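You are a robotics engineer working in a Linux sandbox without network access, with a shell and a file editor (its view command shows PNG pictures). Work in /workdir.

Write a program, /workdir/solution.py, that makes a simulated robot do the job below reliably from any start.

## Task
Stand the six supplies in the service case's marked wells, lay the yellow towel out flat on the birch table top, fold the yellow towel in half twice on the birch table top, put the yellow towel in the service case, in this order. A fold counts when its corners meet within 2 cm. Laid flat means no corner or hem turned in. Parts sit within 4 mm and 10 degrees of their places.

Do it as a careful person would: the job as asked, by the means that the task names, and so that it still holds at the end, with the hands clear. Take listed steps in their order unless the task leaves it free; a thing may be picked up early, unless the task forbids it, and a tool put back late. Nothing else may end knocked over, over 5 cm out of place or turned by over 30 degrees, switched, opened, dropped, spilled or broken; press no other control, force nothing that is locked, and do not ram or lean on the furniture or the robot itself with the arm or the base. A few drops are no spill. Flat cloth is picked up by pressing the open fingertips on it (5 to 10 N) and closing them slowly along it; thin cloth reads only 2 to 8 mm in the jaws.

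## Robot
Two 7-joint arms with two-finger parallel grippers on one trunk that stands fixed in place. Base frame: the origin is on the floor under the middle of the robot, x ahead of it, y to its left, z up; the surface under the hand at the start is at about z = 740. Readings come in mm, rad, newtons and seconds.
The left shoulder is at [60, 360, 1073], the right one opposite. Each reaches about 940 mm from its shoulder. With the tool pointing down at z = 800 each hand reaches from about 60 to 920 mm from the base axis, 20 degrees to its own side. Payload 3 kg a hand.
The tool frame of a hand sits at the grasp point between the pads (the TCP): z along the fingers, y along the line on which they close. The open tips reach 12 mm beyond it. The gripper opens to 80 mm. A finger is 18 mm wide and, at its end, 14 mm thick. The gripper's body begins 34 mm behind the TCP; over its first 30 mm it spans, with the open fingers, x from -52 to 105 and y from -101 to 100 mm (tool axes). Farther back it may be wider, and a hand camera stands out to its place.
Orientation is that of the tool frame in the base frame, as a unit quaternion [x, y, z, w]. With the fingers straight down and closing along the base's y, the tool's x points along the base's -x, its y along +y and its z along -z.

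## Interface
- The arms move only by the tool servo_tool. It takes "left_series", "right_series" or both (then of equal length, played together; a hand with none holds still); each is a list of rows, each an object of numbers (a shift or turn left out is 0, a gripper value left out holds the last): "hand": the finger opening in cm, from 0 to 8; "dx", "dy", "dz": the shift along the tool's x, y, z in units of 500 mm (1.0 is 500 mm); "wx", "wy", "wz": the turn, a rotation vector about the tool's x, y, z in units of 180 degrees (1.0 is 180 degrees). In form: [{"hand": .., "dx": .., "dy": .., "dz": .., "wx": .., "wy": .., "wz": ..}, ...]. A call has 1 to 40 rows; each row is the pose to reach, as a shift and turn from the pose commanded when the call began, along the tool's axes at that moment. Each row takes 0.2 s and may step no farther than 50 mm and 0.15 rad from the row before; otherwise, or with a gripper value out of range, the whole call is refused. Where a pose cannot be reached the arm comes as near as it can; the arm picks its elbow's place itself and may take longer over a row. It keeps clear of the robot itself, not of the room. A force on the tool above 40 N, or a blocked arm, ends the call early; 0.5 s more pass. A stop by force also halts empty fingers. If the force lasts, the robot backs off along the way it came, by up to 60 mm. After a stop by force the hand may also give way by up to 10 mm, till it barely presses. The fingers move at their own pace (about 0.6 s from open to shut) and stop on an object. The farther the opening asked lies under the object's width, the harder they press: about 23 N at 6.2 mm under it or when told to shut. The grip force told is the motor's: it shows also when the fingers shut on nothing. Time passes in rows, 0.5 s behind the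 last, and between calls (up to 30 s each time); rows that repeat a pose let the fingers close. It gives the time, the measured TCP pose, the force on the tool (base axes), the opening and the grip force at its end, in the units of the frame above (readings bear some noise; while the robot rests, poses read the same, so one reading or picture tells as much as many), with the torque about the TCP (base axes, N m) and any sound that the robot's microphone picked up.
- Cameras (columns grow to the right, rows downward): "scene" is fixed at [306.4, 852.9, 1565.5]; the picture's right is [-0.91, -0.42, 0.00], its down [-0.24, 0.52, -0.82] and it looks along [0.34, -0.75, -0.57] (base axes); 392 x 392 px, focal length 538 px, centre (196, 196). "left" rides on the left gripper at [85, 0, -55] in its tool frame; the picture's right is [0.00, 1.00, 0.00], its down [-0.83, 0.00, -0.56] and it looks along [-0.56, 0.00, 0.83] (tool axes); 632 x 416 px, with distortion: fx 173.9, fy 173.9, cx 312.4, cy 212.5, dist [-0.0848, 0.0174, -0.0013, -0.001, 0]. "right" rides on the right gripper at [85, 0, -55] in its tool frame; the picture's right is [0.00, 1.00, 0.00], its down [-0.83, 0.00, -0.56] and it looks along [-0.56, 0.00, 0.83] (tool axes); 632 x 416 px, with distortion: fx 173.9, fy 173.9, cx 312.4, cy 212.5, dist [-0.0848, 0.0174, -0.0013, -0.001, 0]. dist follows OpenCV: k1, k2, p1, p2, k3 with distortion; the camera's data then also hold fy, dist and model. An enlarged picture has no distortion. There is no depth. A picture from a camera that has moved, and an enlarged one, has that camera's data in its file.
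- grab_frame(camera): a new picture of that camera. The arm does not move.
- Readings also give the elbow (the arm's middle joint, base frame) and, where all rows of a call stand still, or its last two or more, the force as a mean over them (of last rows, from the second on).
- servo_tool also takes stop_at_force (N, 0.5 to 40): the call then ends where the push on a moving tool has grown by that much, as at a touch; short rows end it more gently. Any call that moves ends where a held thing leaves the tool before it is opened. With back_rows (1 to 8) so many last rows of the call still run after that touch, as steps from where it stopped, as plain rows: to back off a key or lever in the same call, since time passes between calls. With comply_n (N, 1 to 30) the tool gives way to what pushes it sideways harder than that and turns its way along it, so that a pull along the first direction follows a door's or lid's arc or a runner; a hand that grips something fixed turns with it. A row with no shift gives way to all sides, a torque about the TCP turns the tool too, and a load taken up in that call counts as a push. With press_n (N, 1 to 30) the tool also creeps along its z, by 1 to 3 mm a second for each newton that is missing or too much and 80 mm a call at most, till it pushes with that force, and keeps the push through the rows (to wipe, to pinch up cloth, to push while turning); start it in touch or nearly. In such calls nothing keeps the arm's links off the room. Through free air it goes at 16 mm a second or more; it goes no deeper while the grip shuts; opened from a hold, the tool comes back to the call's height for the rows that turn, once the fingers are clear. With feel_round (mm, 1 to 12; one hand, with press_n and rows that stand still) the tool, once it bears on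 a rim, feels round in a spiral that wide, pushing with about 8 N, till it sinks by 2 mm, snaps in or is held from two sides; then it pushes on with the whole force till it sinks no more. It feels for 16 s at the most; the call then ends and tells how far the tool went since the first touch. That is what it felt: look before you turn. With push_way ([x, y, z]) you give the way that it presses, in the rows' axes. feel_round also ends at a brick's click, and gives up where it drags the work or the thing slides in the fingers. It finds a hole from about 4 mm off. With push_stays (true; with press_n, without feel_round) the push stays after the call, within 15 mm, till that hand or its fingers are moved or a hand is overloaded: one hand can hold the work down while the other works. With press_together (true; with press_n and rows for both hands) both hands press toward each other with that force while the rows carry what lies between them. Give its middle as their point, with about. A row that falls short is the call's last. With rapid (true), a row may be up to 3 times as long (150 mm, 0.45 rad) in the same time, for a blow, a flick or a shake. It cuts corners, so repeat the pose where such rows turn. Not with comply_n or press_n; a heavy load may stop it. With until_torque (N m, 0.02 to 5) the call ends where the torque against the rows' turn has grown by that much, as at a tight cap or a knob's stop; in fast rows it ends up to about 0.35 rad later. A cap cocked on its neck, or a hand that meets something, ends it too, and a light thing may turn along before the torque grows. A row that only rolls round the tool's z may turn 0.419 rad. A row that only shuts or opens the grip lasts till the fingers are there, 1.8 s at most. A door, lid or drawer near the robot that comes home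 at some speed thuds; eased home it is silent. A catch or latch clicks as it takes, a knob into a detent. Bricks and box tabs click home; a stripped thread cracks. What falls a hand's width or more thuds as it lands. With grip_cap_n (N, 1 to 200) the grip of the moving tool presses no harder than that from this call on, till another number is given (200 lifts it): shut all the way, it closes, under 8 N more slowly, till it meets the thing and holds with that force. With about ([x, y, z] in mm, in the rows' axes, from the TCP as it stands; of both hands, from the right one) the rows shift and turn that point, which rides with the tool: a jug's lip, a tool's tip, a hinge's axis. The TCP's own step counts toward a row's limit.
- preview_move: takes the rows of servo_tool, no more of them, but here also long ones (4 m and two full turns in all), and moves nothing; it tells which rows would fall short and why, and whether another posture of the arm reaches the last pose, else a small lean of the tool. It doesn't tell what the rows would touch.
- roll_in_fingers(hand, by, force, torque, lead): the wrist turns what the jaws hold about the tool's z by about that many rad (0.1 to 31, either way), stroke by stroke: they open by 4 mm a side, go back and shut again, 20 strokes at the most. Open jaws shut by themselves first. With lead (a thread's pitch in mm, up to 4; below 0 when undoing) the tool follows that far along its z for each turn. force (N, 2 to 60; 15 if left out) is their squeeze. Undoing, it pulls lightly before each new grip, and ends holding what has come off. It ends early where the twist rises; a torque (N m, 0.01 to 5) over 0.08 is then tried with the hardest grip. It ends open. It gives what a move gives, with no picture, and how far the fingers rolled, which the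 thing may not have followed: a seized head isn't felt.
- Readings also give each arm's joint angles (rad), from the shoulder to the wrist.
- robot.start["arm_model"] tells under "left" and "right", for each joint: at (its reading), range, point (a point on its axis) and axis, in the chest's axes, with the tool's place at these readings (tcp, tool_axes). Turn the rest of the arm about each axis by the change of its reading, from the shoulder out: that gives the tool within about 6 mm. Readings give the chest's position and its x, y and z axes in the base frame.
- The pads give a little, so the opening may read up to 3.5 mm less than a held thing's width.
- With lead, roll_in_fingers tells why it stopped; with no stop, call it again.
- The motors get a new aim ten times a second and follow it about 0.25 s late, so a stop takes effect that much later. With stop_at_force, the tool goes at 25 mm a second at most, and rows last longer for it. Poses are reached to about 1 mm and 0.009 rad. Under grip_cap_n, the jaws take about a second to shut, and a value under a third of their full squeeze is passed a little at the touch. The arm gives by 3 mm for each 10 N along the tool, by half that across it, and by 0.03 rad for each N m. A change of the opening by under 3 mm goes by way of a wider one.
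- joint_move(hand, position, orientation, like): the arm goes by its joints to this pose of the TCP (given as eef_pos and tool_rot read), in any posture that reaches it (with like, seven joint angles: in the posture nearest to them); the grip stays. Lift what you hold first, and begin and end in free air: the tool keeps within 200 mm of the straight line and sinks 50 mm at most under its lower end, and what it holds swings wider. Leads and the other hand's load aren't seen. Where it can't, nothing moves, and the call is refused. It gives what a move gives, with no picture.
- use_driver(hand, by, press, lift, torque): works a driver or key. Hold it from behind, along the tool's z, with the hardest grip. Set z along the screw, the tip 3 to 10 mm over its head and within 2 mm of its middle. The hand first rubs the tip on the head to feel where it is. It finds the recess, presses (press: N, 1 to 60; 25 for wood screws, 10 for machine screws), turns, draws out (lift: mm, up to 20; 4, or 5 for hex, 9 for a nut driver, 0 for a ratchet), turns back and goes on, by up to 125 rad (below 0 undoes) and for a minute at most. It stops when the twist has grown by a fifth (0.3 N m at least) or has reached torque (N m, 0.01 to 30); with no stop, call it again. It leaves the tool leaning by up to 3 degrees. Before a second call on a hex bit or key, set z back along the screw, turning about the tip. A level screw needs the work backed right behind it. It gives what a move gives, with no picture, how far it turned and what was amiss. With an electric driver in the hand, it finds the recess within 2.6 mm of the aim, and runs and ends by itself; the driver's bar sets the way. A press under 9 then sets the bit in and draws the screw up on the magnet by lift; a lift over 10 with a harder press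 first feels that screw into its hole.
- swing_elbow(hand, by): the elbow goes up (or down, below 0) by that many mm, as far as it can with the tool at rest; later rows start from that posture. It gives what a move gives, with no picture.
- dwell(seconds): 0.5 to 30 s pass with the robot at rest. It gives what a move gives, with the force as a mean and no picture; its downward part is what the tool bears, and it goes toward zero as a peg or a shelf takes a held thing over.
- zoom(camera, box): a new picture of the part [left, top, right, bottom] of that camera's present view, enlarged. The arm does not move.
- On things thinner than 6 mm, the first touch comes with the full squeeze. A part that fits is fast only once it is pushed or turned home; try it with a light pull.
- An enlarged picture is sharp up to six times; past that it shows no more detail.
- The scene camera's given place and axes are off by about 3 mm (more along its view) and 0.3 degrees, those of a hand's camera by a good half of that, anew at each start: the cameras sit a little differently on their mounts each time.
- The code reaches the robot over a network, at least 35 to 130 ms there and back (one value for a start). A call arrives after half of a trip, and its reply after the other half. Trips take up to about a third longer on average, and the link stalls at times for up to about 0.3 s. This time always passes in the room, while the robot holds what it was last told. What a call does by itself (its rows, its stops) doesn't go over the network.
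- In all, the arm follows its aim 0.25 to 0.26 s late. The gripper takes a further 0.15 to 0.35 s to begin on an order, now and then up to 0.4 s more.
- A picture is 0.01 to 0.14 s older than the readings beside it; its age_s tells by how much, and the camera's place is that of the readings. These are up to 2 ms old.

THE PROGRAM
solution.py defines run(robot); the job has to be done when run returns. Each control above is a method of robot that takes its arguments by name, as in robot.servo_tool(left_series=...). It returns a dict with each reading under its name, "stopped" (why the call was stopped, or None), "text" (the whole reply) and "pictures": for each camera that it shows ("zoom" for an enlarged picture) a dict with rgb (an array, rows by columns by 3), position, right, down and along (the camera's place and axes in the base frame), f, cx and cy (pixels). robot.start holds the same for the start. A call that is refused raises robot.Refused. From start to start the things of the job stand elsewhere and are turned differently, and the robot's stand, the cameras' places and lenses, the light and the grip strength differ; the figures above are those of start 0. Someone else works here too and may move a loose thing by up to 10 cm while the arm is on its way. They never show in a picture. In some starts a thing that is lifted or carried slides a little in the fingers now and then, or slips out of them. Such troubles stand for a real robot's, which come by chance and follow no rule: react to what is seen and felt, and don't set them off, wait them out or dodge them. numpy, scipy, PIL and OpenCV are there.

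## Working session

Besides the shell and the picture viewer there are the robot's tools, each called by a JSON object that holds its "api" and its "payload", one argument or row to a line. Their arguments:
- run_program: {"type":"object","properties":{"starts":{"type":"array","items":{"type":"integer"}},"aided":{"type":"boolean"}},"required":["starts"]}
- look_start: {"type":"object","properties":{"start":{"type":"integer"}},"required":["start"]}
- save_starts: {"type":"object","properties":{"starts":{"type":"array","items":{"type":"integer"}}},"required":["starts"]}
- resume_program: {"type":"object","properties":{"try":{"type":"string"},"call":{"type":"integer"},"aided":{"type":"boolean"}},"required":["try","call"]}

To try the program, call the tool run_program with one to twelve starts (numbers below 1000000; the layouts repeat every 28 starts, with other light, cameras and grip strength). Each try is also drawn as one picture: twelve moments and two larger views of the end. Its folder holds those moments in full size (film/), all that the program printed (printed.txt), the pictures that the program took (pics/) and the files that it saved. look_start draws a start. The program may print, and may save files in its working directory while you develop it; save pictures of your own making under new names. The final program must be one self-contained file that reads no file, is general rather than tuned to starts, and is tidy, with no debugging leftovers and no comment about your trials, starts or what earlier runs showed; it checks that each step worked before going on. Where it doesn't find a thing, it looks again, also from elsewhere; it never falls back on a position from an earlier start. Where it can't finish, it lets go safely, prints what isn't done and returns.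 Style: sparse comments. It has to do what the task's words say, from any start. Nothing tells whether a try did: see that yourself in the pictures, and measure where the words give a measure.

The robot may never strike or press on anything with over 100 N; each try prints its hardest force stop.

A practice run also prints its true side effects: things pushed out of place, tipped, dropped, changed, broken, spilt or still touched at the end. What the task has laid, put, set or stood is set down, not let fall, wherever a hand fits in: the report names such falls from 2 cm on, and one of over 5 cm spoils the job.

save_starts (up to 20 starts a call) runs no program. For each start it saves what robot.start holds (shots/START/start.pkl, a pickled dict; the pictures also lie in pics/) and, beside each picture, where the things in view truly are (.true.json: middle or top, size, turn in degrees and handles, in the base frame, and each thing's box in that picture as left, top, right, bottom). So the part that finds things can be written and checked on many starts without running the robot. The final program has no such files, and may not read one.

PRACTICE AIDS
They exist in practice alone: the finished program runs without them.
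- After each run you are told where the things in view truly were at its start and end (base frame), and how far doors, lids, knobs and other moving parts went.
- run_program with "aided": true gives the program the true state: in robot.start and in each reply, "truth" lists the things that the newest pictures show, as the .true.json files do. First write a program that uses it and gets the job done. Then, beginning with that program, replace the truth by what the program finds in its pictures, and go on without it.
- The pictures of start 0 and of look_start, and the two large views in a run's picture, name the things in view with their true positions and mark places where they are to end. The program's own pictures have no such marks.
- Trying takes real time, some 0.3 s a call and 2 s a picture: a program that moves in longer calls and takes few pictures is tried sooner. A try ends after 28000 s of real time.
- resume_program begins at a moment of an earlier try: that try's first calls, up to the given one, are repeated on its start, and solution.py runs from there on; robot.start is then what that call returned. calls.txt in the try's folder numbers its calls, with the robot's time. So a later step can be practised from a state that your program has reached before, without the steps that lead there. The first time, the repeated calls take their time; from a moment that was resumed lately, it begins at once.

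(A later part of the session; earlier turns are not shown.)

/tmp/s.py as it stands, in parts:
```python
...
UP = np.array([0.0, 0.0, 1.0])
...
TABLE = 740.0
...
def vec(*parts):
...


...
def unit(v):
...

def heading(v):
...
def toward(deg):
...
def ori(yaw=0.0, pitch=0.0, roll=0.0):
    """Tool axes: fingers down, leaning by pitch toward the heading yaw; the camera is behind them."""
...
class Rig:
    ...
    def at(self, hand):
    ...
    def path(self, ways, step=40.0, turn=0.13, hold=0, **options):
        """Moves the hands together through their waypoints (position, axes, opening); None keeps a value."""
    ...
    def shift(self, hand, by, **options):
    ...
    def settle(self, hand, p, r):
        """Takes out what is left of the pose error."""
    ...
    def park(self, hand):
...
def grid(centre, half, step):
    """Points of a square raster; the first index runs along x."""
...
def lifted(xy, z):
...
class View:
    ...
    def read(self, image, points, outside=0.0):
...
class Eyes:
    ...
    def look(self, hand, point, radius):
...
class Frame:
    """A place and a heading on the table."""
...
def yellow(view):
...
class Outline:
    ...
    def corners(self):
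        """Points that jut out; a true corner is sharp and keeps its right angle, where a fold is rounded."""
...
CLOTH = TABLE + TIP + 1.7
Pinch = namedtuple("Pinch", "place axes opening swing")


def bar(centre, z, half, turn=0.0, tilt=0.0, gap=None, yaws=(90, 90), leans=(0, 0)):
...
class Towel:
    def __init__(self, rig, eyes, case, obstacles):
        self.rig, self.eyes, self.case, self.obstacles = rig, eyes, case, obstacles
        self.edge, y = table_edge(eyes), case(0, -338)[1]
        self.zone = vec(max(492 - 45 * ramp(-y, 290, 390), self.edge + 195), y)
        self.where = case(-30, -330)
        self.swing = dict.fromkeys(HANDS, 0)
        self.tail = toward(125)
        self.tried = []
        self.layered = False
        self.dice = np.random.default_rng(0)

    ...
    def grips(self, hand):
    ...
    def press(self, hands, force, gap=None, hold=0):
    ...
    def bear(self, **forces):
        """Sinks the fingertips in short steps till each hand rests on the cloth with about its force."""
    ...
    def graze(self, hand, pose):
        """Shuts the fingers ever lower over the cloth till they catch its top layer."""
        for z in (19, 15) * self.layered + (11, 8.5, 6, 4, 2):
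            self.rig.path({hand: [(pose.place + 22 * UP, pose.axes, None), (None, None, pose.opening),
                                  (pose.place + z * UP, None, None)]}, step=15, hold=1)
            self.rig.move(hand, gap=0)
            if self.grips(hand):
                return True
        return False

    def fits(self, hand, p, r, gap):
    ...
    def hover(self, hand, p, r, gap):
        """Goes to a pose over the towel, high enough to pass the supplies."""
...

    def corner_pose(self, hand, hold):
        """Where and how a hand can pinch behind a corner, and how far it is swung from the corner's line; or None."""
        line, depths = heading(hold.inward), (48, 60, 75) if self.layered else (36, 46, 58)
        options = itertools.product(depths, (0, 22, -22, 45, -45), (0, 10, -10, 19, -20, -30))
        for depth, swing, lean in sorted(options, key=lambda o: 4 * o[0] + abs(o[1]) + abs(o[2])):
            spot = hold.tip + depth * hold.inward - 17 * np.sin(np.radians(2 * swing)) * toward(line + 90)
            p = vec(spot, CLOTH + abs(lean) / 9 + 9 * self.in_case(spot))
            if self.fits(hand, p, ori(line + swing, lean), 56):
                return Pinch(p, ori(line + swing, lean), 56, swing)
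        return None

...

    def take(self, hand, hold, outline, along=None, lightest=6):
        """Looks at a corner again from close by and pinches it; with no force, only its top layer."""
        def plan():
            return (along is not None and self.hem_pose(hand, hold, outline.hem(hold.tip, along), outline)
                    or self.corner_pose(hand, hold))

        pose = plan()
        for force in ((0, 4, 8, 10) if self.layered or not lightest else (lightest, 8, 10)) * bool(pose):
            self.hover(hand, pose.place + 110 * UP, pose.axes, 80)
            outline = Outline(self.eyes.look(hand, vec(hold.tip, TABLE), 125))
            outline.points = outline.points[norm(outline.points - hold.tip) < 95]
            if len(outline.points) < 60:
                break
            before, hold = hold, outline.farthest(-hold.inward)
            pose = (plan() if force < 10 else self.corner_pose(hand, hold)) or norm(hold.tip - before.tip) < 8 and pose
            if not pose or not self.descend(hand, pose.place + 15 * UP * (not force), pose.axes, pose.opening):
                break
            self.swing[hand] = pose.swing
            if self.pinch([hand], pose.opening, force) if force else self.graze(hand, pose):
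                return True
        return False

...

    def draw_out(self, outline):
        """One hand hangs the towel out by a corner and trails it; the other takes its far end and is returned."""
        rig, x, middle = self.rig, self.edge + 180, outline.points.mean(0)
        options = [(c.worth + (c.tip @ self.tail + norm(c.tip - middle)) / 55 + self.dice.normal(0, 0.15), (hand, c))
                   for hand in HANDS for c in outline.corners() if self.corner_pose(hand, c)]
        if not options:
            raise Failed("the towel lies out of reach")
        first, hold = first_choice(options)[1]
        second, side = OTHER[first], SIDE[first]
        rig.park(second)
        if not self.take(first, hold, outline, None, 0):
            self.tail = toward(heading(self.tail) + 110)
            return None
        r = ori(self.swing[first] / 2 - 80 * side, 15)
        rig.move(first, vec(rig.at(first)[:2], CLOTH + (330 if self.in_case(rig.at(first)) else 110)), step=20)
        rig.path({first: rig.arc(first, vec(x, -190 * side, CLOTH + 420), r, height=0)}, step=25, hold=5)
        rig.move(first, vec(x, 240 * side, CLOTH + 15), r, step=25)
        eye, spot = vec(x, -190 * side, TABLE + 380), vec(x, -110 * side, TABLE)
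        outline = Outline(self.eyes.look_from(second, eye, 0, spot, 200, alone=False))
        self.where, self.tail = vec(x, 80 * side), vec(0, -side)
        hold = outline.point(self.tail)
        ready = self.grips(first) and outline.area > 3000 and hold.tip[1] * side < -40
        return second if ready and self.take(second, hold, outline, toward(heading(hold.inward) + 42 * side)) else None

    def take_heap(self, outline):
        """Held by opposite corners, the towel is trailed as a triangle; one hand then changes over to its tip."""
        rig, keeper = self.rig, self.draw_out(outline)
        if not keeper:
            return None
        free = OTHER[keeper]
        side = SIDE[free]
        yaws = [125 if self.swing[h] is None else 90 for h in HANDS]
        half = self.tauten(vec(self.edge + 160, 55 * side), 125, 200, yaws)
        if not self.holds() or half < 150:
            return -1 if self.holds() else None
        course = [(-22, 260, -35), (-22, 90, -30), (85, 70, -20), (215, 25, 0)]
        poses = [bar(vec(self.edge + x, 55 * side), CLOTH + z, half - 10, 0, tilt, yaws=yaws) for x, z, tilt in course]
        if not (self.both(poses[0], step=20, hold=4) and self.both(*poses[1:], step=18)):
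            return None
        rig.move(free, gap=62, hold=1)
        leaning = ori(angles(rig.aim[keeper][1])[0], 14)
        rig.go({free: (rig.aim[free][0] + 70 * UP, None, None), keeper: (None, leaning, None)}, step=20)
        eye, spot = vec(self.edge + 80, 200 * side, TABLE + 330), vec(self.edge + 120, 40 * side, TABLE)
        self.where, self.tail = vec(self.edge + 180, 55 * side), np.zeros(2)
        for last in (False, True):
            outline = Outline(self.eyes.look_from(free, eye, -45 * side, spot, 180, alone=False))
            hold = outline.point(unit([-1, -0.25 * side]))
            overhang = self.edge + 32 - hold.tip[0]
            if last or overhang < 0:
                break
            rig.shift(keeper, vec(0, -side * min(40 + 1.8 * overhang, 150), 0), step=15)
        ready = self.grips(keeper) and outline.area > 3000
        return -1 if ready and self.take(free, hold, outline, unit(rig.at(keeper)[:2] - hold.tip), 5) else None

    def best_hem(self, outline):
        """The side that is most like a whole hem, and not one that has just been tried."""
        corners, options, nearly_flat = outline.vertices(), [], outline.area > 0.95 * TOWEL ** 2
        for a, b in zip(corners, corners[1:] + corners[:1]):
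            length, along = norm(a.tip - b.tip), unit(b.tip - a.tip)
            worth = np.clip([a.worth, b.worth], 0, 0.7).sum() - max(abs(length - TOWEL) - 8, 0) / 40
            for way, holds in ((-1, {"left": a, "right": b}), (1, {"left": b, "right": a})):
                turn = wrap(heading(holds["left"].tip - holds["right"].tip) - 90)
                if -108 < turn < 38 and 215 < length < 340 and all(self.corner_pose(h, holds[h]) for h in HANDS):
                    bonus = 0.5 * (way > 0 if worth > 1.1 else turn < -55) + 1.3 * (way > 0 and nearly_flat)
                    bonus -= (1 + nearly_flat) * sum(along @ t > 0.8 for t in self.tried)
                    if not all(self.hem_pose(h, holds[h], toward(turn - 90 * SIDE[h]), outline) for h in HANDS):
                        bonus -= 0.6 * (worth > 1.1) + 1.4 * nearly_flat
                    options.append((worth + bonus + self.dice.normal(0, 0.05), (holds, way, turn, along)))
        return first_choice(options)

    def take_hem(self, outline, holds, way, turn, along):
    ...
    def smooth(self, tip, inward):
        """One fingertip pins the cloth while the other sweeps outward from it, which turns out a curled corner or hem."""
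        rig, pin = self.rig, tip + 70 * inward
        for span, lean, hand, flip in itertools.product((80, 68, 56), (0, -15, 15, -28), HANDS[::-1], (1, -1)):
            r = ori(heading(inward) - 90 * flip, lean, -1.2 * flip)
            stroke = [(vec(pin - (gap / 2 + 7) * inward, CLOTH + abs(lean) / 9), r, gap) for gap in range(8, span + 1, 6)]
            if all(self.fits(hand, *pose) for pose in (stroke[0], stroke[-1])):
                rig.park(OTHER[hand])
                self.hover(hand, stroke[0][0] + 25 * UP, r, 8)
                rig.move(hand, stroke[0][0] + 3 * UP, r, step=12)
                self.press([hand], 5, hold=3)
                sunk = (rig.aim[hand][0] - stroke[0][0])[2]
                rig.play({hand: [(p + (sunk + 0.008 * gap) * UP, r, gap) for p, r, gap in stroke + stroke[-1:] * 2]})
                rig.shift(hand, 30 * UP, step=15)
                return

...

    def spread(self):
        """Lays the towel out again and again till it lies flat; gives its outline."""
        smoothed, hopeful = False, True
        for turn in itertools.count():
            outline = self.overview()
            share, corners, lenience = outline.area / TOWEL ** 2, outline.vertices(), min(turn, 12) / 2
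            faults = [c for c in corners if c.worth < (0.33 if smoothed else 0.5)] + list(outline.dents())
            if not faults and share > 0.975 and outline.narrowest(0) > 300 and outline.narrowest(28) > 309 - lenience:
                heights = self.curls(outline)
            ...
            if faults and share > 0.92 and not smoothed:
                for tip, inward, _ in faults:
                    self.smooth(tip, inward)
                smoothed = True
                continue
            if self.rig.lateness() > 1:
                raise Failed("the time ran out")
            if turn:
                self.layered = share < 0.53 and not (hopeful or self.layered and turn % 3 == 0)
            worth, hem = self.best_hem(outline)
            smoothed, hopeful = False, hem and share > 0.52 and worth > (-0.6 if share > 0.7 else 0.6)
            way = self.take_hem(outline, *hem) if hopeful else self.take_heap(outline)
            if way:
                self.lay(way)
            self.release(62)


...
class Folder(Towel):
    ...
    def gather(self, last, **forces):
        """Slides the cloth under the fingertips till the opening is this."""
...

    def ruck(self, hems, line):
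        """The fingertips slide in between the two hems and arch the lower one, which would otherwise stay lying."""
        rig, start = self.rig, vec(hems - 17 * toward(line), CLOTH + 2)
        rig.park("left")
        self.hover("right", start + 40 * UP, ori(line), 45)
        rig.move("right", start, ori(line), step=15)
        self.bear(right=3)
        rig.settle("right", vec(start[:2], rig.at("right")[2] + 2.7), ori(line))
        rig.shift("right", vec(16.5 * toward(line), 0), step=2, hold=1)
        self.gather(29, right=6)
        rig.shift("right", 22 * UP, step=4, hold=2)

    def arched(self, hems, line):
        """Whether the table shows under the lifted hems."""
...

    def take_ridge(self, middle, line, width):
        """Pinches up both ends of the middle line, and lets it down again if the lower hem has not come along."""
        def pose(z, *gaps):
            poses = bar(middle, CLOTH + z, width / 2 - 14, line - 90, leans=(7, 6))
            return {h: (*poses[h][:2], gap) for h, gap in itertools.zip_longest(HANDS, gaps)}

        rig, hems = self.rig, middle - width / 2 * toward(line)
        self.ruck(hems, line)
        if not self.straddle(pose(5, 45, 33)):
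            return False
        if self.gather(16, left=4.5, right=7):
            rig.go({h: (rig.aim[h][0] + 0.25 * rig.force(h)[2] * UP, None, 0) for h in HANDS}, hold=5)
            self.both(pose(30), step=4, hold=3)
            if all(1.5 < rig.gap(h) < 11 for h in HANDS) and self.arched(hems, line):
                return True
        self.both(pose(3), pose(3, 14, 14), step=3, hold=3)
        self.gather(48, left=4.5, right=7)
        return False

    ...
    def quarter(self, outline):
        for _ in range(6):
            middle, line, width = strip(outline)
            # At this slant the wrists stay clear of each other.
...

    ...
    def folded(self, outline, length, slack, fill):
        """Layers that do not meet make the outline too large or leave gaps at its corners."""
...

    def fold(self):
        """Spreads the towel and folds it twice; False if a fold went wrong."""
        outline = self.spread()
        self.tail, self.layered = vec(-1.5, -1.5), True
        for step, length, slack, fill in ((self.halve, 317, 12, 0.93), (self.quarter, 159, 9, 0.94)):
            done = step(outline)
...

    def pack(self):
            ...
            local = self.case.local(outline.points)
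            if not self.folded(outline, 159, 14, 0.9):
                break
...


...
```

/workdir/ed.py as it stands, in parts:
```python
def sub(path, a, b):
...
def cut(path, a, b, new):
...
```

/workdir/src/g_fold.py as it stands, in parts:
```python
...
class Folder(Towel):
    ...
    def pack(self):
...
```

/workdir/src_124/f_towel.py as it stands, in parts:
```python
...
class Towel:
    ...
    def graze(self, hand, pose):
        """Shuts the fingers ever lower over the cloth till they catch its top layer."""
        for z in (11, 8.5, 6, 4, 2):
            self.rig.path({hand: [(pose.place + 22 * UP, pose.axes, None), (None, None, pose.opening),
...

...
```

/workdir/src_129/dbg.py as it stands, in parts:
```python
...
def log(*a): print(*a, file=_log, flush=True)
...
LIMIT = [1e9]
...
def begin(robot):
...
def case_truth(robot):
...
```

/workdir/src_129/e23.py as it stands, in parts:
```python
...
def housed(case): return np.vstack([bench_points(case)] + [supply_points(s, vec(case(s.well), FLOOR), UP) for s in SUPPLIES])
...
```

```bash
cd /workdir && cat ed.py && python3 - <<'E'
from ed import *
cut('g_fold','    def ruck(self','    def take_ridge','''    def recess(self, hems, line):
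        """How far the table shows behind the line of the hems, each millimetre from 40 mm before their middle to 40 mm past it."""
        view = self.eyes.look("right", vec(hems, TABLE), 70)
        cloth = view.read(np.float32(yellow(view)), lifted(Frame(hems, line)(grid(vec(15, 0), 40, 1)), TABLE)) > 0.5
        log('  notch', *(cloth.argmax(0)[16:65:6] - 25))
        return cloth.argmax(0) - 25

    def ruck(self, hems, line):
        """The fingertips slide in between the two hems and arch the lower one, which would otherwise stay lying."""
        rig, level = self.rig, 3.2
        rig.park("left")
        self.hover("right", vec(hems, CLOTH + 24), ori(line), 45)
        for _ in range(4):
            start = vec(hems - 17 * toward(line), CLOTH + 2)
            rig.path({"right": [(start + 20 * UP, ori(line), 45), (start, None, None)]}, step=7)
            self.bear(right=3)
            rig.settle("right", vec(start[:2], rig.at("right")[2] + level), ori(line))
            log('  level', rig.at('right')[2])
            rig.shift("right", vec(16.5 * toward(line), 0), step=2, hold=1)
            too_low = self.recess(hems, line)[22:59].mean() > 6.5
            if not too_low:
                self.gather(29, right=6)
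            rig.shift("right", 22 * UP, step=4, hold=2)
            bare = self.recess(hems, line)
            if not too_low and bare[34:47].max() > np.median(bare) + 5:
                return True
            hems, level = hems + np.clip(np.median(bare), 0, 8) * toward(line), level + (1.2 if too_low else -0.6)
        return False

''')
sub('g_fold','''        self.ruck(hems, line)
''','''        arch = 12 if self.ruck(hems, line) else 30
''')
sub('g_fold','self.arched(hems, line):','self.recess(hems, line)[30:51].max() > arch:')
sub('g_fold','self.folded(outline, 159, 14, 0.9)','self.folded(outline, 159, 14, 0.885)')
sub('g_fold','''        outline = self.spread()
        self.tail, self.layered = vec(-1.5, -1.5), True
''','''        outline = self.spread(layered)
        self.tail = vec(-1.5, -1.5)
''')
sub('g_fold','def fold(self):','def fold(self, layered):')
sub('h_main','''        for _ in range(6):
            if towel.fold():''','''        for attempt in range(6):
            if towel.fold(layered=attempt > 0):''')
sub('f_towel','''        self.layered = False
''','')
sub('f_towel','for z in (19, 15) * self.layered + (11, 8.5, 6, 4, 2):','for z in (11, 8.5, 6, 4, 2):')
sub('f_towel','''    def corner_pose(self, hand, hold):''','''    def corner_pose(self, hand, hold, layered=False):''')
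sub('f_towel','''        line, depths = heading(hold.inward), (48, 60, 75) if self.layered else (36, 46, 58)
''','''        line, (depths, opening) = heading(hold.inward), ((78, 66, 90, 48), 44) if layered else ((36, 46, 58), 56)
''')
sub('f_towel','''            if self.fits(hand, p, ori(line + swing, lean), 56):
                return Pinch(p, ori(line + swing, lean), 56, swing)''','''            if self.fits(hand, p, ori(line + swing, lean), opening):
                return Pinch(p, ori(line + swing, lean), opening, swing)''')
sub('f_towel','def take(self, hand, hold, outline, along=None, lightest=6):','def take(self, hand, hold, outline, along, forces=(6, 8, 10), layered=False):')
sub('f_towel','''                    or self.corner_pose(hand, hold))''','''                    or self.corner_pose(hand, hold, layered))''')
sub('f_towel','for force in ((0, 4, 8, 10) if self.layered or not lightest else (lightest, 8, 10)) * bool(pose):','for force in forces if pose else ():')
sub('f_towel','def draw_out(self, outline):','def draw_out(self, outline, layered):')
sub('f_towel','for c in outline.corners() if self.corner_pose(hand, c)]','for c in outline.corners() if self.corner_pose(hand, c, layered)]')
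sub('f_towel','self.take(first, hold, outline, None, 0)','self.take(first, hold, outline, None, (0, 4, 8, 10), layered)')
sub('f_towel','''        ready = self.grips(first) and outline.area > 3000 and hold.tip[1] * side < -40
''','''        # A short trail means that the towel is still doubled.
        ready = self.grips(first) and outline.area > 3000 and 240 - hold.tip[1] * side > 298
''')
sub('f_towel','def take_heap(self, outline):','def take_heap(self, outline, layered):')
sub('f_towel','self.rig, self.draw_out(outline)','self.rig, self.draw_out(outline, layered)')
sub('f_towel','unit(rig.at(keeper)[:2] - hold.tip), 5)','unit(rig.at(keeper)[:2] - hold.tip), (5, 8, 10))')
sub('f_towel','''                self.press([hand], 5, hold=3)
''','''                self.bear(**{hand: 5})
''')
sub('f_towel','def spread(self):','def spread(self, layered):')
sub('f_towel','''                self.layered = share < 0.53 and not (hopeful or self.layered and turn % 3 == 0)
            worth, hem = self.best_hem(outline)
            smoothed, hopeful = False, hem and share > 0.52 and worth > (-0.6 if share > 0.7 else 0.6)
            way = self.take_hem(outline, *hem) if hopeful else self.take_heap(outline)
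''','''                layered = share < 0.45 and not (hopeful or layered)
            worth, hem = self.best_hem(outline)
            smoothed, hopeful = False, hem and (worth > -0.6 if share > 0.7 else share > 0.52 and worth > 0.6 and hem.way < 0)
            way = self.take_hem(outline, *hem) if hopeful else self.take_heap(outline, layered)
''')
sub('f_towel','(holds, way, turn, along)))','Hem(holds, way, turn, along)))')
sub('f_towel','''Pinch = namedtuple("Pinch", "place axes opening swing")
''','''Pinch = namedtuple("Pinch", "place axes opening swing")
Hem = namedtuple("Hem", "holds way turn along")
''')
E
python3 build.py /tmp/s.py; grep -n 'layered' src/f_towel.py src/g_fold.py | wc -l
```

```text
def sub(path, a, b):
    path = 'src/' + path + '.py'; s = open(path).read(); assert s.count(a) == 1, (path, a, s.count(a)); open(path, 'w').write(s.replace(a, b))
def cut(path, a, b, new):
    path = 'src/' + path + '.py'; s = open(path).read(); i = s.index(a); j = s.index(b, i) if b else len(s); open(path, 'w').write(s[:i] + new + s[j:])
undefined {'trouble'}
unused defs []
long 1368 131
1542 lines
14
```

```bash
cd /workdir && sed -i 's/each millimetre from 40 mm before their middle to 40 mm past it/each millimetre up to 40 mm either side of their middle/' src/g_fold.py && cat > src/e11.py <<'E'
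def run(robot):
    robot, g, e = begin(robot)
    case = Frame(case_truth(robot), 0)
    T = Folder(g, e, case, housed(case)); LIMIT[0] = 950
    try:
        if T.fold(False) and T.pack(): log('PACKED', g.last['time_s'])
        T.spread(True); log('FLAT', g.last['time_s'])
    except (Failed, SystemError) as f: log(f)
E
sh mk.sh e11
```

```text
(no output)
```

{"api": "run_program", "payload": {
  "starts": [30,33,34,35,39,42],
  "aided": true
}}

```text
start 30: the program ran to its end; ended at 952 s after 407 calls; force stops 3, the hardest at 40 N; side effects: call towel is still touched; picture: runs/130_start30/film.png
truly, at the start (base frame, mm): air duster can middle [805.0, 205.0, 789.0], turned -64.0 degrees; screen cleaner bottle middle [754.0, 69.0, 781.0], turned 169.0 degrees; foam swab tube middle [799.0, 269.0, 782.0], turned -26.0 degrees; thermal paste jar middle [711.0, -44.0, 763.0], turned -108.0 degrees; fan oil bottle middle [814.0, 135.0, 773.0], turned -86.0 degrees; solder coil tube middle [792.0, 16.0, 776.0], turned -65.0 degrees; yellow towel middle [572.0, -133.0, 759.0], its own corners [[688.0, -130.0, 744.0], [641.0, -170.0, 741.0], [538.0, -219.0, 741.0], [514.0, -5.0, 741.0]], 29% lying open; birch table top top [661.0, 65.0, 740.0], turned 90.0 degrees; service case top [621.0, 97.0, 747.0], turned 90.0 degrees; amplifier knob middle [571.0, 355.0, 749.0], turned -65.0 degrees; amplifier knob middle [571.0, 415.0, 749.0], turned -130.0 degrees; amplifier knob middle [627.0, 355.0, 749.0], turned -110.0 degrees; amplifier knob middle [627.0, 415.0, 749.0], turned -30.0 degrees; fuse cap middle [683.0, 355.0, 753.0], turned -90.0 degrees; service case middle [621.0, 140.0, 756.0], turned -90.0 degrees; tube shield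 middle [739.0, 355.0, 771.0], turned -90.0 degrees
truly, at the end (base frame, mm): air duster can middle [805.0, 205.0, 789.0], turned -64.0 degrees; screen cleaner bottle middle [754.0, 69.0, 781.0], turned 169.0 degrees; foam swab tube middle [799.0, 269.0, 782.0], turned -26.0 degrees; thermal paste jar middle [722.0, -44.0, 763.0], turned -108.0 degrees; fan oil bottle middle [814.0, 135.0, 773.0], turned -86.0 degrees; solder coil tube middle [792.0, 16.0, 776.0], turned -65.0 degrees; yellow towel middle [629.0, 90.0, 753.0], its own corners [[562.0, 8.0, 755.0], [561.0, 11.0, 752.0], [563.0, 13.0, 748.0], [573.0, 12.0, 766.0]], 24% lying open; birch table top top [661.0, 65.0, 740.0], turned 90.0 degrees; service case top [621.0, 97.0, 747.0], turned 90.0 degrees; service case middle [621.0, 140.0, 756.0], turned -90.0 degrees; fuse cap middle [683.0, 355.0, 753.0], turned -90.0 degrees; amplifier knob middle [627.0, 355.0, 749.0], turned -110.0 degrees; tube shield middle [739.0, 355.0, 771.0], turned -90.0 degrees; amplifier knob middle [571.0, 355.0, 749.0], turned -65.0 degrees; tube shield middle [795.0, 355.0, 771.0], turned -90.0 degrees; amplifier knob middle [683.0, 415.0, 749.0], turned -80.0 degrees

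start 33: the program ran to its end; ended at 675 s after 307 calls; force stops 0; side effects: none; picture: runs/130_start33/film.png
truly, at the start (base frame, mm): air duster can middle [768.0, 193.0, 789.0], turned -88.0 degrees; screen cleaner bottle middle [823.0, -56.0, 781.0], turned 99.0 degrees; foam swab tube middle [828.0, 239.0, 782.0], turned -68.0 degrees; thermal paste jar middle [830.0, 113.0, 763.0], turned -44.0 degrees; fan oil bottle middle [823.0, 173.0, 773.0], turned 134.0 degrees; solder coil tube middle [769.0, -114.0, 776.0], turned -102.0 degrees; yellow towel middle [572.0, -147.0, 760.0], its own corners [[691.0, -151.0, 744.0], [638.0, -194.0, 741.0], [530.0, -226.0, 741.0], [559.0, -28.0, 741.0]], 30% lying open; birch table top top [661.0, 65.0, 740.0], turned 90.0 degrees; service case top [621.0, 97.0, 747.0], turned 90.0 degrees; amplifier knob middle [571.0, 355.0, 749.0], turned -65.0 degrees; amplifier knob middle [571.0, 415.0, 749.0], turned -130.0 degrees; amplifier knob middle [627.0, 355.0, 749.0], turned -110.0 degrees; service case middle [621.0, 140.0, 756.0], turned -90.0 degrees; amplifier knob middle [627.0, 415.0, 749.0], turned -30.0 degrees; fuse cap middle [683.0, 355.0, 753.0], turned -90.0 degrees; amplifier knob middle [683.0, 415.0, 749.0], turned -80.0 degrees
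truly, at the end (base frame, mm): air duster can middle [781.0, 200.0, 789.0], turned -87.0 degrees; screen cleaner bottle middle [823.0, -56.0, 781.0], turned 99.0 degrees; foam swab tube middle [828.0, 239.0, 782.0], turned -68.0 degrees; thermal paste jar middle [830.0, 113.0, 763.0], turned -44.0 degrees; fan oil bottle middle [823.0, 173.0, 773.0], turned 134.0 degrees; solder coil tube middle [769.0, -114.0, 776.0], turned -102.0 degrees; yellow towel middle [476.0, -196.0, 742.0], its own corners [[320.0, -35.0, 741.0], [629.0, -44.0, 753.0], [632.0, -356.0, 743.0], [327.0, -344.0, 756.0]], 98% lying open; birch table top top [661.0, 65.0, 740.0], turned 90.0 degrees; service case top [621.0, 97.0, 747.0], turned 90.0 degrees; service case middle [621.0, 140.0, 756.0], turned -90.0 degrees; tube amplifier chassis middle [641.0, 615.0, 799.0], turned -90.0 degrees; amplifier knob middle [571.0, 415.0, 749.0], turned -130.0 degrees; amplifier knob middle [571.0, 355.0, 749.0], turned -65.0 degrees; amplifier knob middle [627.0, 415.0, 749.0], turned -30.0 degrees; amplifier knob middle [627.0, 355.0, 749.0], turned -110.0 degrees; amplifier knob middle [683.0, 415.0, 749.0], turned -80.0 degrees

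start 34: the program ran to its end; ended at 953 s after 404 calls; force stops 2, the hardest at 40 N; side effects: none; picture: runs/130_start34/film.png
truly, at the start (base frame, mm): air duster can middle [688.0, -60.0, 789.0], turned 157.0 degrees; screen cleaner bottle middle [823.0, 18.0, 781.0], turned 136.0 degrees; foam swab tube middle [757.0, 268.0, 782.0], turned -46.0 degrees; thermal paste jar middle [825.0, 129.0, 763.0], turned 147.0 degrees; fan oil bottle middle [821.0, 238.0, 773.0], turned -1.0 degrees; solder coil tube middle [776.0, 163.0, 776.0], turned -142.0 degrees; yellow towel middle [590.0, -158.0, 761.0], its own corners [[690.0, -97.0, 745.0], [655.0, -173.0, 741.0], [581.0, -259.0, 741.0], [502.0, -63.0, 745.0]], 21% lying open; birch table top top [661.0, 65.0, 740.0], turned 90.0 degrees; service case top [621.0, 97.0, 747.0], turned 90.0 degrees; service case middle [621.0, 140.0, 756.0], turned -90.0 degrees; amplifier knob middle [627.0, 355.0, 749.0], turned -110.0 degrees; fuse cap middle [683.0, 355.0, 753.0], turned -90.0 degrees; tube shield middle [739.0, 355.0, 771.0], turned -90.0 degrees; amplifier knob middle [571.0, 355.0, 749.0], turned -65.0 degrees; tube shield middle [795.0, 355.0, 771.0], turned -90.0 degrees; amplifier knob middle [627.0, 415.0, 749.0], turned -30.0 degrees
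truly, at the end (base frame, mm): air duster can middle [729.0, -57.0, 789.0], turned 150.0 degrees; screen cleaner bottle middle [823.0, 18.0, 781.0], turned 136.0 degrees; foam swab tube middle [757.0, 268.0, 782.0], turned -46.0 degrees; thermal paste jar middle [825.0, 129.0, 763.0], turned 147.0 degrees; fan oil bottle middle [821.0, 238.0, 773.0], turned -1.0 degrees; solder coil tube middle [776.0, 163.0, 776.0], turned -142.0 degrees; yellow towel middle [402.0, 1.0, 744.0], its own corners [[323.0, -73.0, 742.0], [326.0, -71.0, 744.0], [333.0, -73.0, 741.0], [328.0, -73.0, 741.0]], 27% lying open; birch table top top [661.0, 65.0, 740.0], turned 90.0 degrees; service case top [621.0, 97.0, 747.0], turned 90.0 degrees; service case middle [621.0, 140.0, 756.0], turned -90.0 degrees; blue t-shirt middle [506.0, -554.0, 781.0], its own corners (two of the hem, then the upper outer ends) [[370.0, -510.0, 742.0], [506.0, -536.0, 741.0], [420.0, -630.0, 743.0], [436.0, -475.0, 741.0]], the middle of its top edge [645.0, -562.0, 749.0], 13% lying open; amplifier knob middle [571.0, 355.0, 749.0], turned -65.0 degrees; amplifier knob middle [627.0, 355.0, 749.0], turned -110.0 degrees; fuse cap middle [683.0, 355.0, 753.0], turned -90.0 degrees; amplifier knob middle [571.0, 415.0, 749.0], turned -130.0 degrees; amplifier knob middle [627.0, 415.0, 749.0], turned -30.0 degrees

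start 35: the program ran to its end; ended at 951 s after 387 calls; force stops 0; side effects: call towel is still touched; picture: runs/130_start35/film.png
truly, at the start (base frame, mm): air duster can middle [803.0, -113.0, 789.0], turned 110.0 degrees; screen cleaner bottle middle [807.0, -342.0, 781.0], turned -40.0 degrees; foam swab tube middle [786.0, -8.0, 782.0], turned -29.0 degrees; thermal paste jar middle [822.0, 79.0, 763.0], turned 66.0 degrees; fan oil bottle middle [796.0, -200.0, 773.0], turned 174.0 degrees; solder coil tube middle [821.0, 32.0, 776.0], turned 80.0 degrees; yellow towel middle [601.0, -370.0, 764.0], its own corners [[705.0, -386.0, 749.0], [642.0, -420.0, 741.0], [539.0, -433.0, 741.0], [595.0, -234.0, 751.0]], 21% lying open; birch table top top [661.0, -135.0, 740.0], turned 90.0 degrees; service case top [621.0, -103.0, 747.0], turned 90.0 degrees; preamp tube middle [649.0, 627.0, 782.0], turned -10.0 degrees; power tube middle [703.0, 627.0, 796.0], turned -125.0 degrees; tube amplifier chassis middle [641.0, 415.0, 799.0], turned -90.0 degrees; preamp tube middle [649.0, 733.0, 782.0], turned -50.0 degrees; preamp tube middle [703.0, 680.0, 782.0], turned -90.0 degrees; tube block middle [676.0, 680.0, 750.0], turned -90.0 degrees; filter capacitor middle [703.0, 733.0, 784.0], turned -60.0 degrees
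truly, at the end (base frame, mm): air duster can middle [803.0, -113.0, 789.0], turned 110.0 degrees; screen cleaner bottle middle [807.0, -342.0, 781.0], turned -40.0 degrees; foam swab tube middle [786.0, -8.0, 782.0], turned -29.0 degrees; thermal paste jar middle [822.0, 79.0, 763.0], turned 66.0 degrees; fan oil bottle middle [796.0, -200.0, 773.0], turned 174.0 degrees; solder coil tube middle [821.0, 32.0, 776.0], turned 80.0 degrees; yellow towel middle [449.0, -392.0, 744.0], its own corners [[587.0, -537.0, 741.0], [309.0, -543.0, 745.0], [298.0, -245.0, 741.0], [519.0, -288.0, 741.0]], 84% lying open; birch table top top [661.0, -135.0, 740.0], turned 90.0 degrees; service case top [621.0, -103.0, 747.0], turned 90.0 degrees; blue t-shirt middle [506.0, -754.0, 781.0], its own corners (two of the hem, then the upper outer ends) [[370.0, -710.0, 742.0], [506.0, -736.0, 741.0], [420.0, -830.0, 743.0], [436.0, -675.0, 741.0]], the middle of its top edge [645.0, -762.0, 749.0], 13% lying open; service case middle [621.0, -60.0, 756.0], turned -90.0 degrees; amplifier knob middle [571.0, 155.0, 749.0], turned -65.0 degrees

start 39: the program ran to its end; ended at 914 s after 420 calls; force stops 3, the hardest at 40 N; side effects: none; picture: runs/130_start39/film.png
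truly, at the start (base frame, mm): air duster can middle [777.0, 207.0, 789.0], turned 173.0 degrees; screen cleaner bottle middle [828.0, 16.0, 781.0], turned 128.0 degrees; foam swab tube middle [819.0, 292.0, 782.0], turned -9.0 degrees; thermal paste jar middle [821.0, -70.0, 763.0], turned -31.0 degrees; fan oil bottle middle [753.0, 97.0, 773.0], turned 81.0 degrees; solder coil tube middle [834.0, 91.0, 776.0], turned 112.0 degrees; yellow towel middle [610.0, -200.0, 761.0], its own corners [[722.0, -206.0, 745.0], [670.0, -237.0, 741.0], [575.0, -278.0, 741.0], [573.0, -77.0, 742.0]], 27% lying open; birch table top top [661.0, 65.0, 740.0], turned 90.0 degrees; service case top [621.0, 97.0, 747.0], turned 90.0 degrees; amplifier knob middle [571.0, 355.0, 749.0], turned -65.0 degrees; amplifier knob middle [571.0, 415.0, 749.0], turned -130.0 degrees; amplifier knob middle [627.0, 355.0, 749.0], turned -110.0 degrees; amplifier knob middle [627.0, 415.0, 749.0], turned -30.0 degrees; fuse cap middle [683.0, 355.0, 753.0], turned -90.0 degrees; service case middle [621.0, 140.0, 756.0], turned -90.0 degrees; tube shield middle [739.0, 355.0, 771.0], turned -90.0 degrees
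truly, at the end (base frame, mm): air duster can middle [777.0, 207.0, 789.0], turned 173.0 degrees; screen cleaner bottle middle [828.0, 16.0, 781.0], turned 128.0 degrees; foam swab tube middle [819.0, 292.0, 782.0], turned -9.0 degrees; thermal paste jar middle [821.0, -70.0, 763.0], turned -31.0 degrees; fan oil bottle middle [753.0, 97.0, 773.0], turned 81.0 degrees; solder coil tube middle [834.0, 91.0, 776.0], turned 112.0 degrees; yellow towel middle [481.0, -189.0, 742.0], its own corners [[329.0, -355.0, 741.0], [322.0, -42.0, 747.0], [632.0, -25.0, 748.0], [639.0, -335.0, 741.0]], 98% lying open; birch table top top [661.0, 65.0, 740.0], turned 90.0 degrees; service case top [621.0, 97.0, 747.0], turned 90.0 degrees; service case middle [621.0, 140.0, 756.0], turned -90.0 degrees; tube amplifier chassis middle [641.0, 615.0, 799.0], turned -90.0 degrees; amplifier knob middle [571.0, 415.0, 749.0], turned -130.0 degrees; amplifier knob middle [571.0, 355.0, 749.0], turned -65.0 degrees; amplifier knob middle [627.0, 415.0, 749.0], turned -30.0 degrees; amplifier knob middle [627.0, 355.0, 749.0], turned -110.0 degrees; amplifier knob middle [683.0, 415.0, 749.0], turned -80.0 degrees

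start 42: the program ran to its end; ended at 951 s after 436 calls; force stops 9, the hardest at 66 N; side effects: none; picture: runs/130_start42/film.png
truly, at the start (base frame, mm): air duster can middle [766.0, 233.0, 789.0], turned -118.0 degrees; screen cleaner bottle middle [812.0, 3.0, 781.0], turned 73.0 degrees; foam swab tube middle [786.0, 292.0, 782.0], turned -17.0 degrees; thermal paste jar middle [653.0, 50.0, 763.0], turned 178.0 degrees; fan oil bottle middle [819.0, 344.0, 773.0], turned 86.0 degrees; solder coil tube middle [821.0, 173.0, 776.0], turned -136.0 degrees; yellow towel middle [613.0, -76.0, 764.0], its own corners [[715.0, -77.0, 750.0], [656.0, -123.0, 741.0], [540.0, -120.0, 743.0], [599.0, 40.0, 741.0]], 20% lying open; birch table top top [661.0, 165.0, 740.0], turned 90.0 degrees; service case top [621.0, 197.0, 747.0], turned 90.0 degrees; amplifier knob middle [571.0, 455.0, 749.0], turned -65.0 degrees; amplifier knob middle [627.0, 455.0, 749.0], turned -110.0 degrees; amplifier knob middle [571.0, 515.0, 749.0], turned -130.0 degrees; service case middle [621.0, 240.0, 756.0], turned -90.0 degrees; fuse cap middle [683.0, 455.0, 753.0], turned -90.0 degrees; amplifier knob middle [627.0, 515.0, 749.0], turned -30.0 degrees; tube shield middle [739.0, 455.0, 771.0], turned -90.0 degrees
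truly, at the end (base frame, mm): air duster can middle [766.0, 233.0, 789.0], turned -118.0 degrees; screen cleaner bottle middle [812.0, 3.0, 781.0], turned 73.0 degrees; foam swab tube middle [786.0, 292.0, 782.0], turned -17.0 degrees; thermal paste jar middle [698.0, 58.0, 763.0], turned 171.0 degrees; fan oil bottle middle [819.0, 344.0, 773.0], turned 86.0 degrees; solder coil tube middle [821.0, 173.0, 776.0], turned -136.0 degrees; yellow towel middle [478.0, -95.0, 742.0], its own corners [[631.0, -254.0, 742.0], [632.0, 59.0, 741.0], [321.0, 60.0, 743.0], [321.0, -248.0, 741.0]], 96% lying open; birch table top top [661.0, 165.0, 740.0], turned 90.0 degrees; service case top [573.0, 225.0, 747.0], turned 74.0 degrees; blue t-shirt middle [506.0, -454.0, 781.0], its own corners (two of the hem, then the upper outer ends) [[370.0, -410.0, 742.0], [506.0, -436.0, 741.0], [420.0, -530.0, 743.0], [436.0, -375.0, 741.0]], the middle of its top edge [645.0, -462.0, 749.0], 13% lying open; service case middle [585.0, 266.0, 756.0], turned -106.0 degrees; amplifier knob middle [571.0, 455.0, 749.0], turned -65.0 degrees
```

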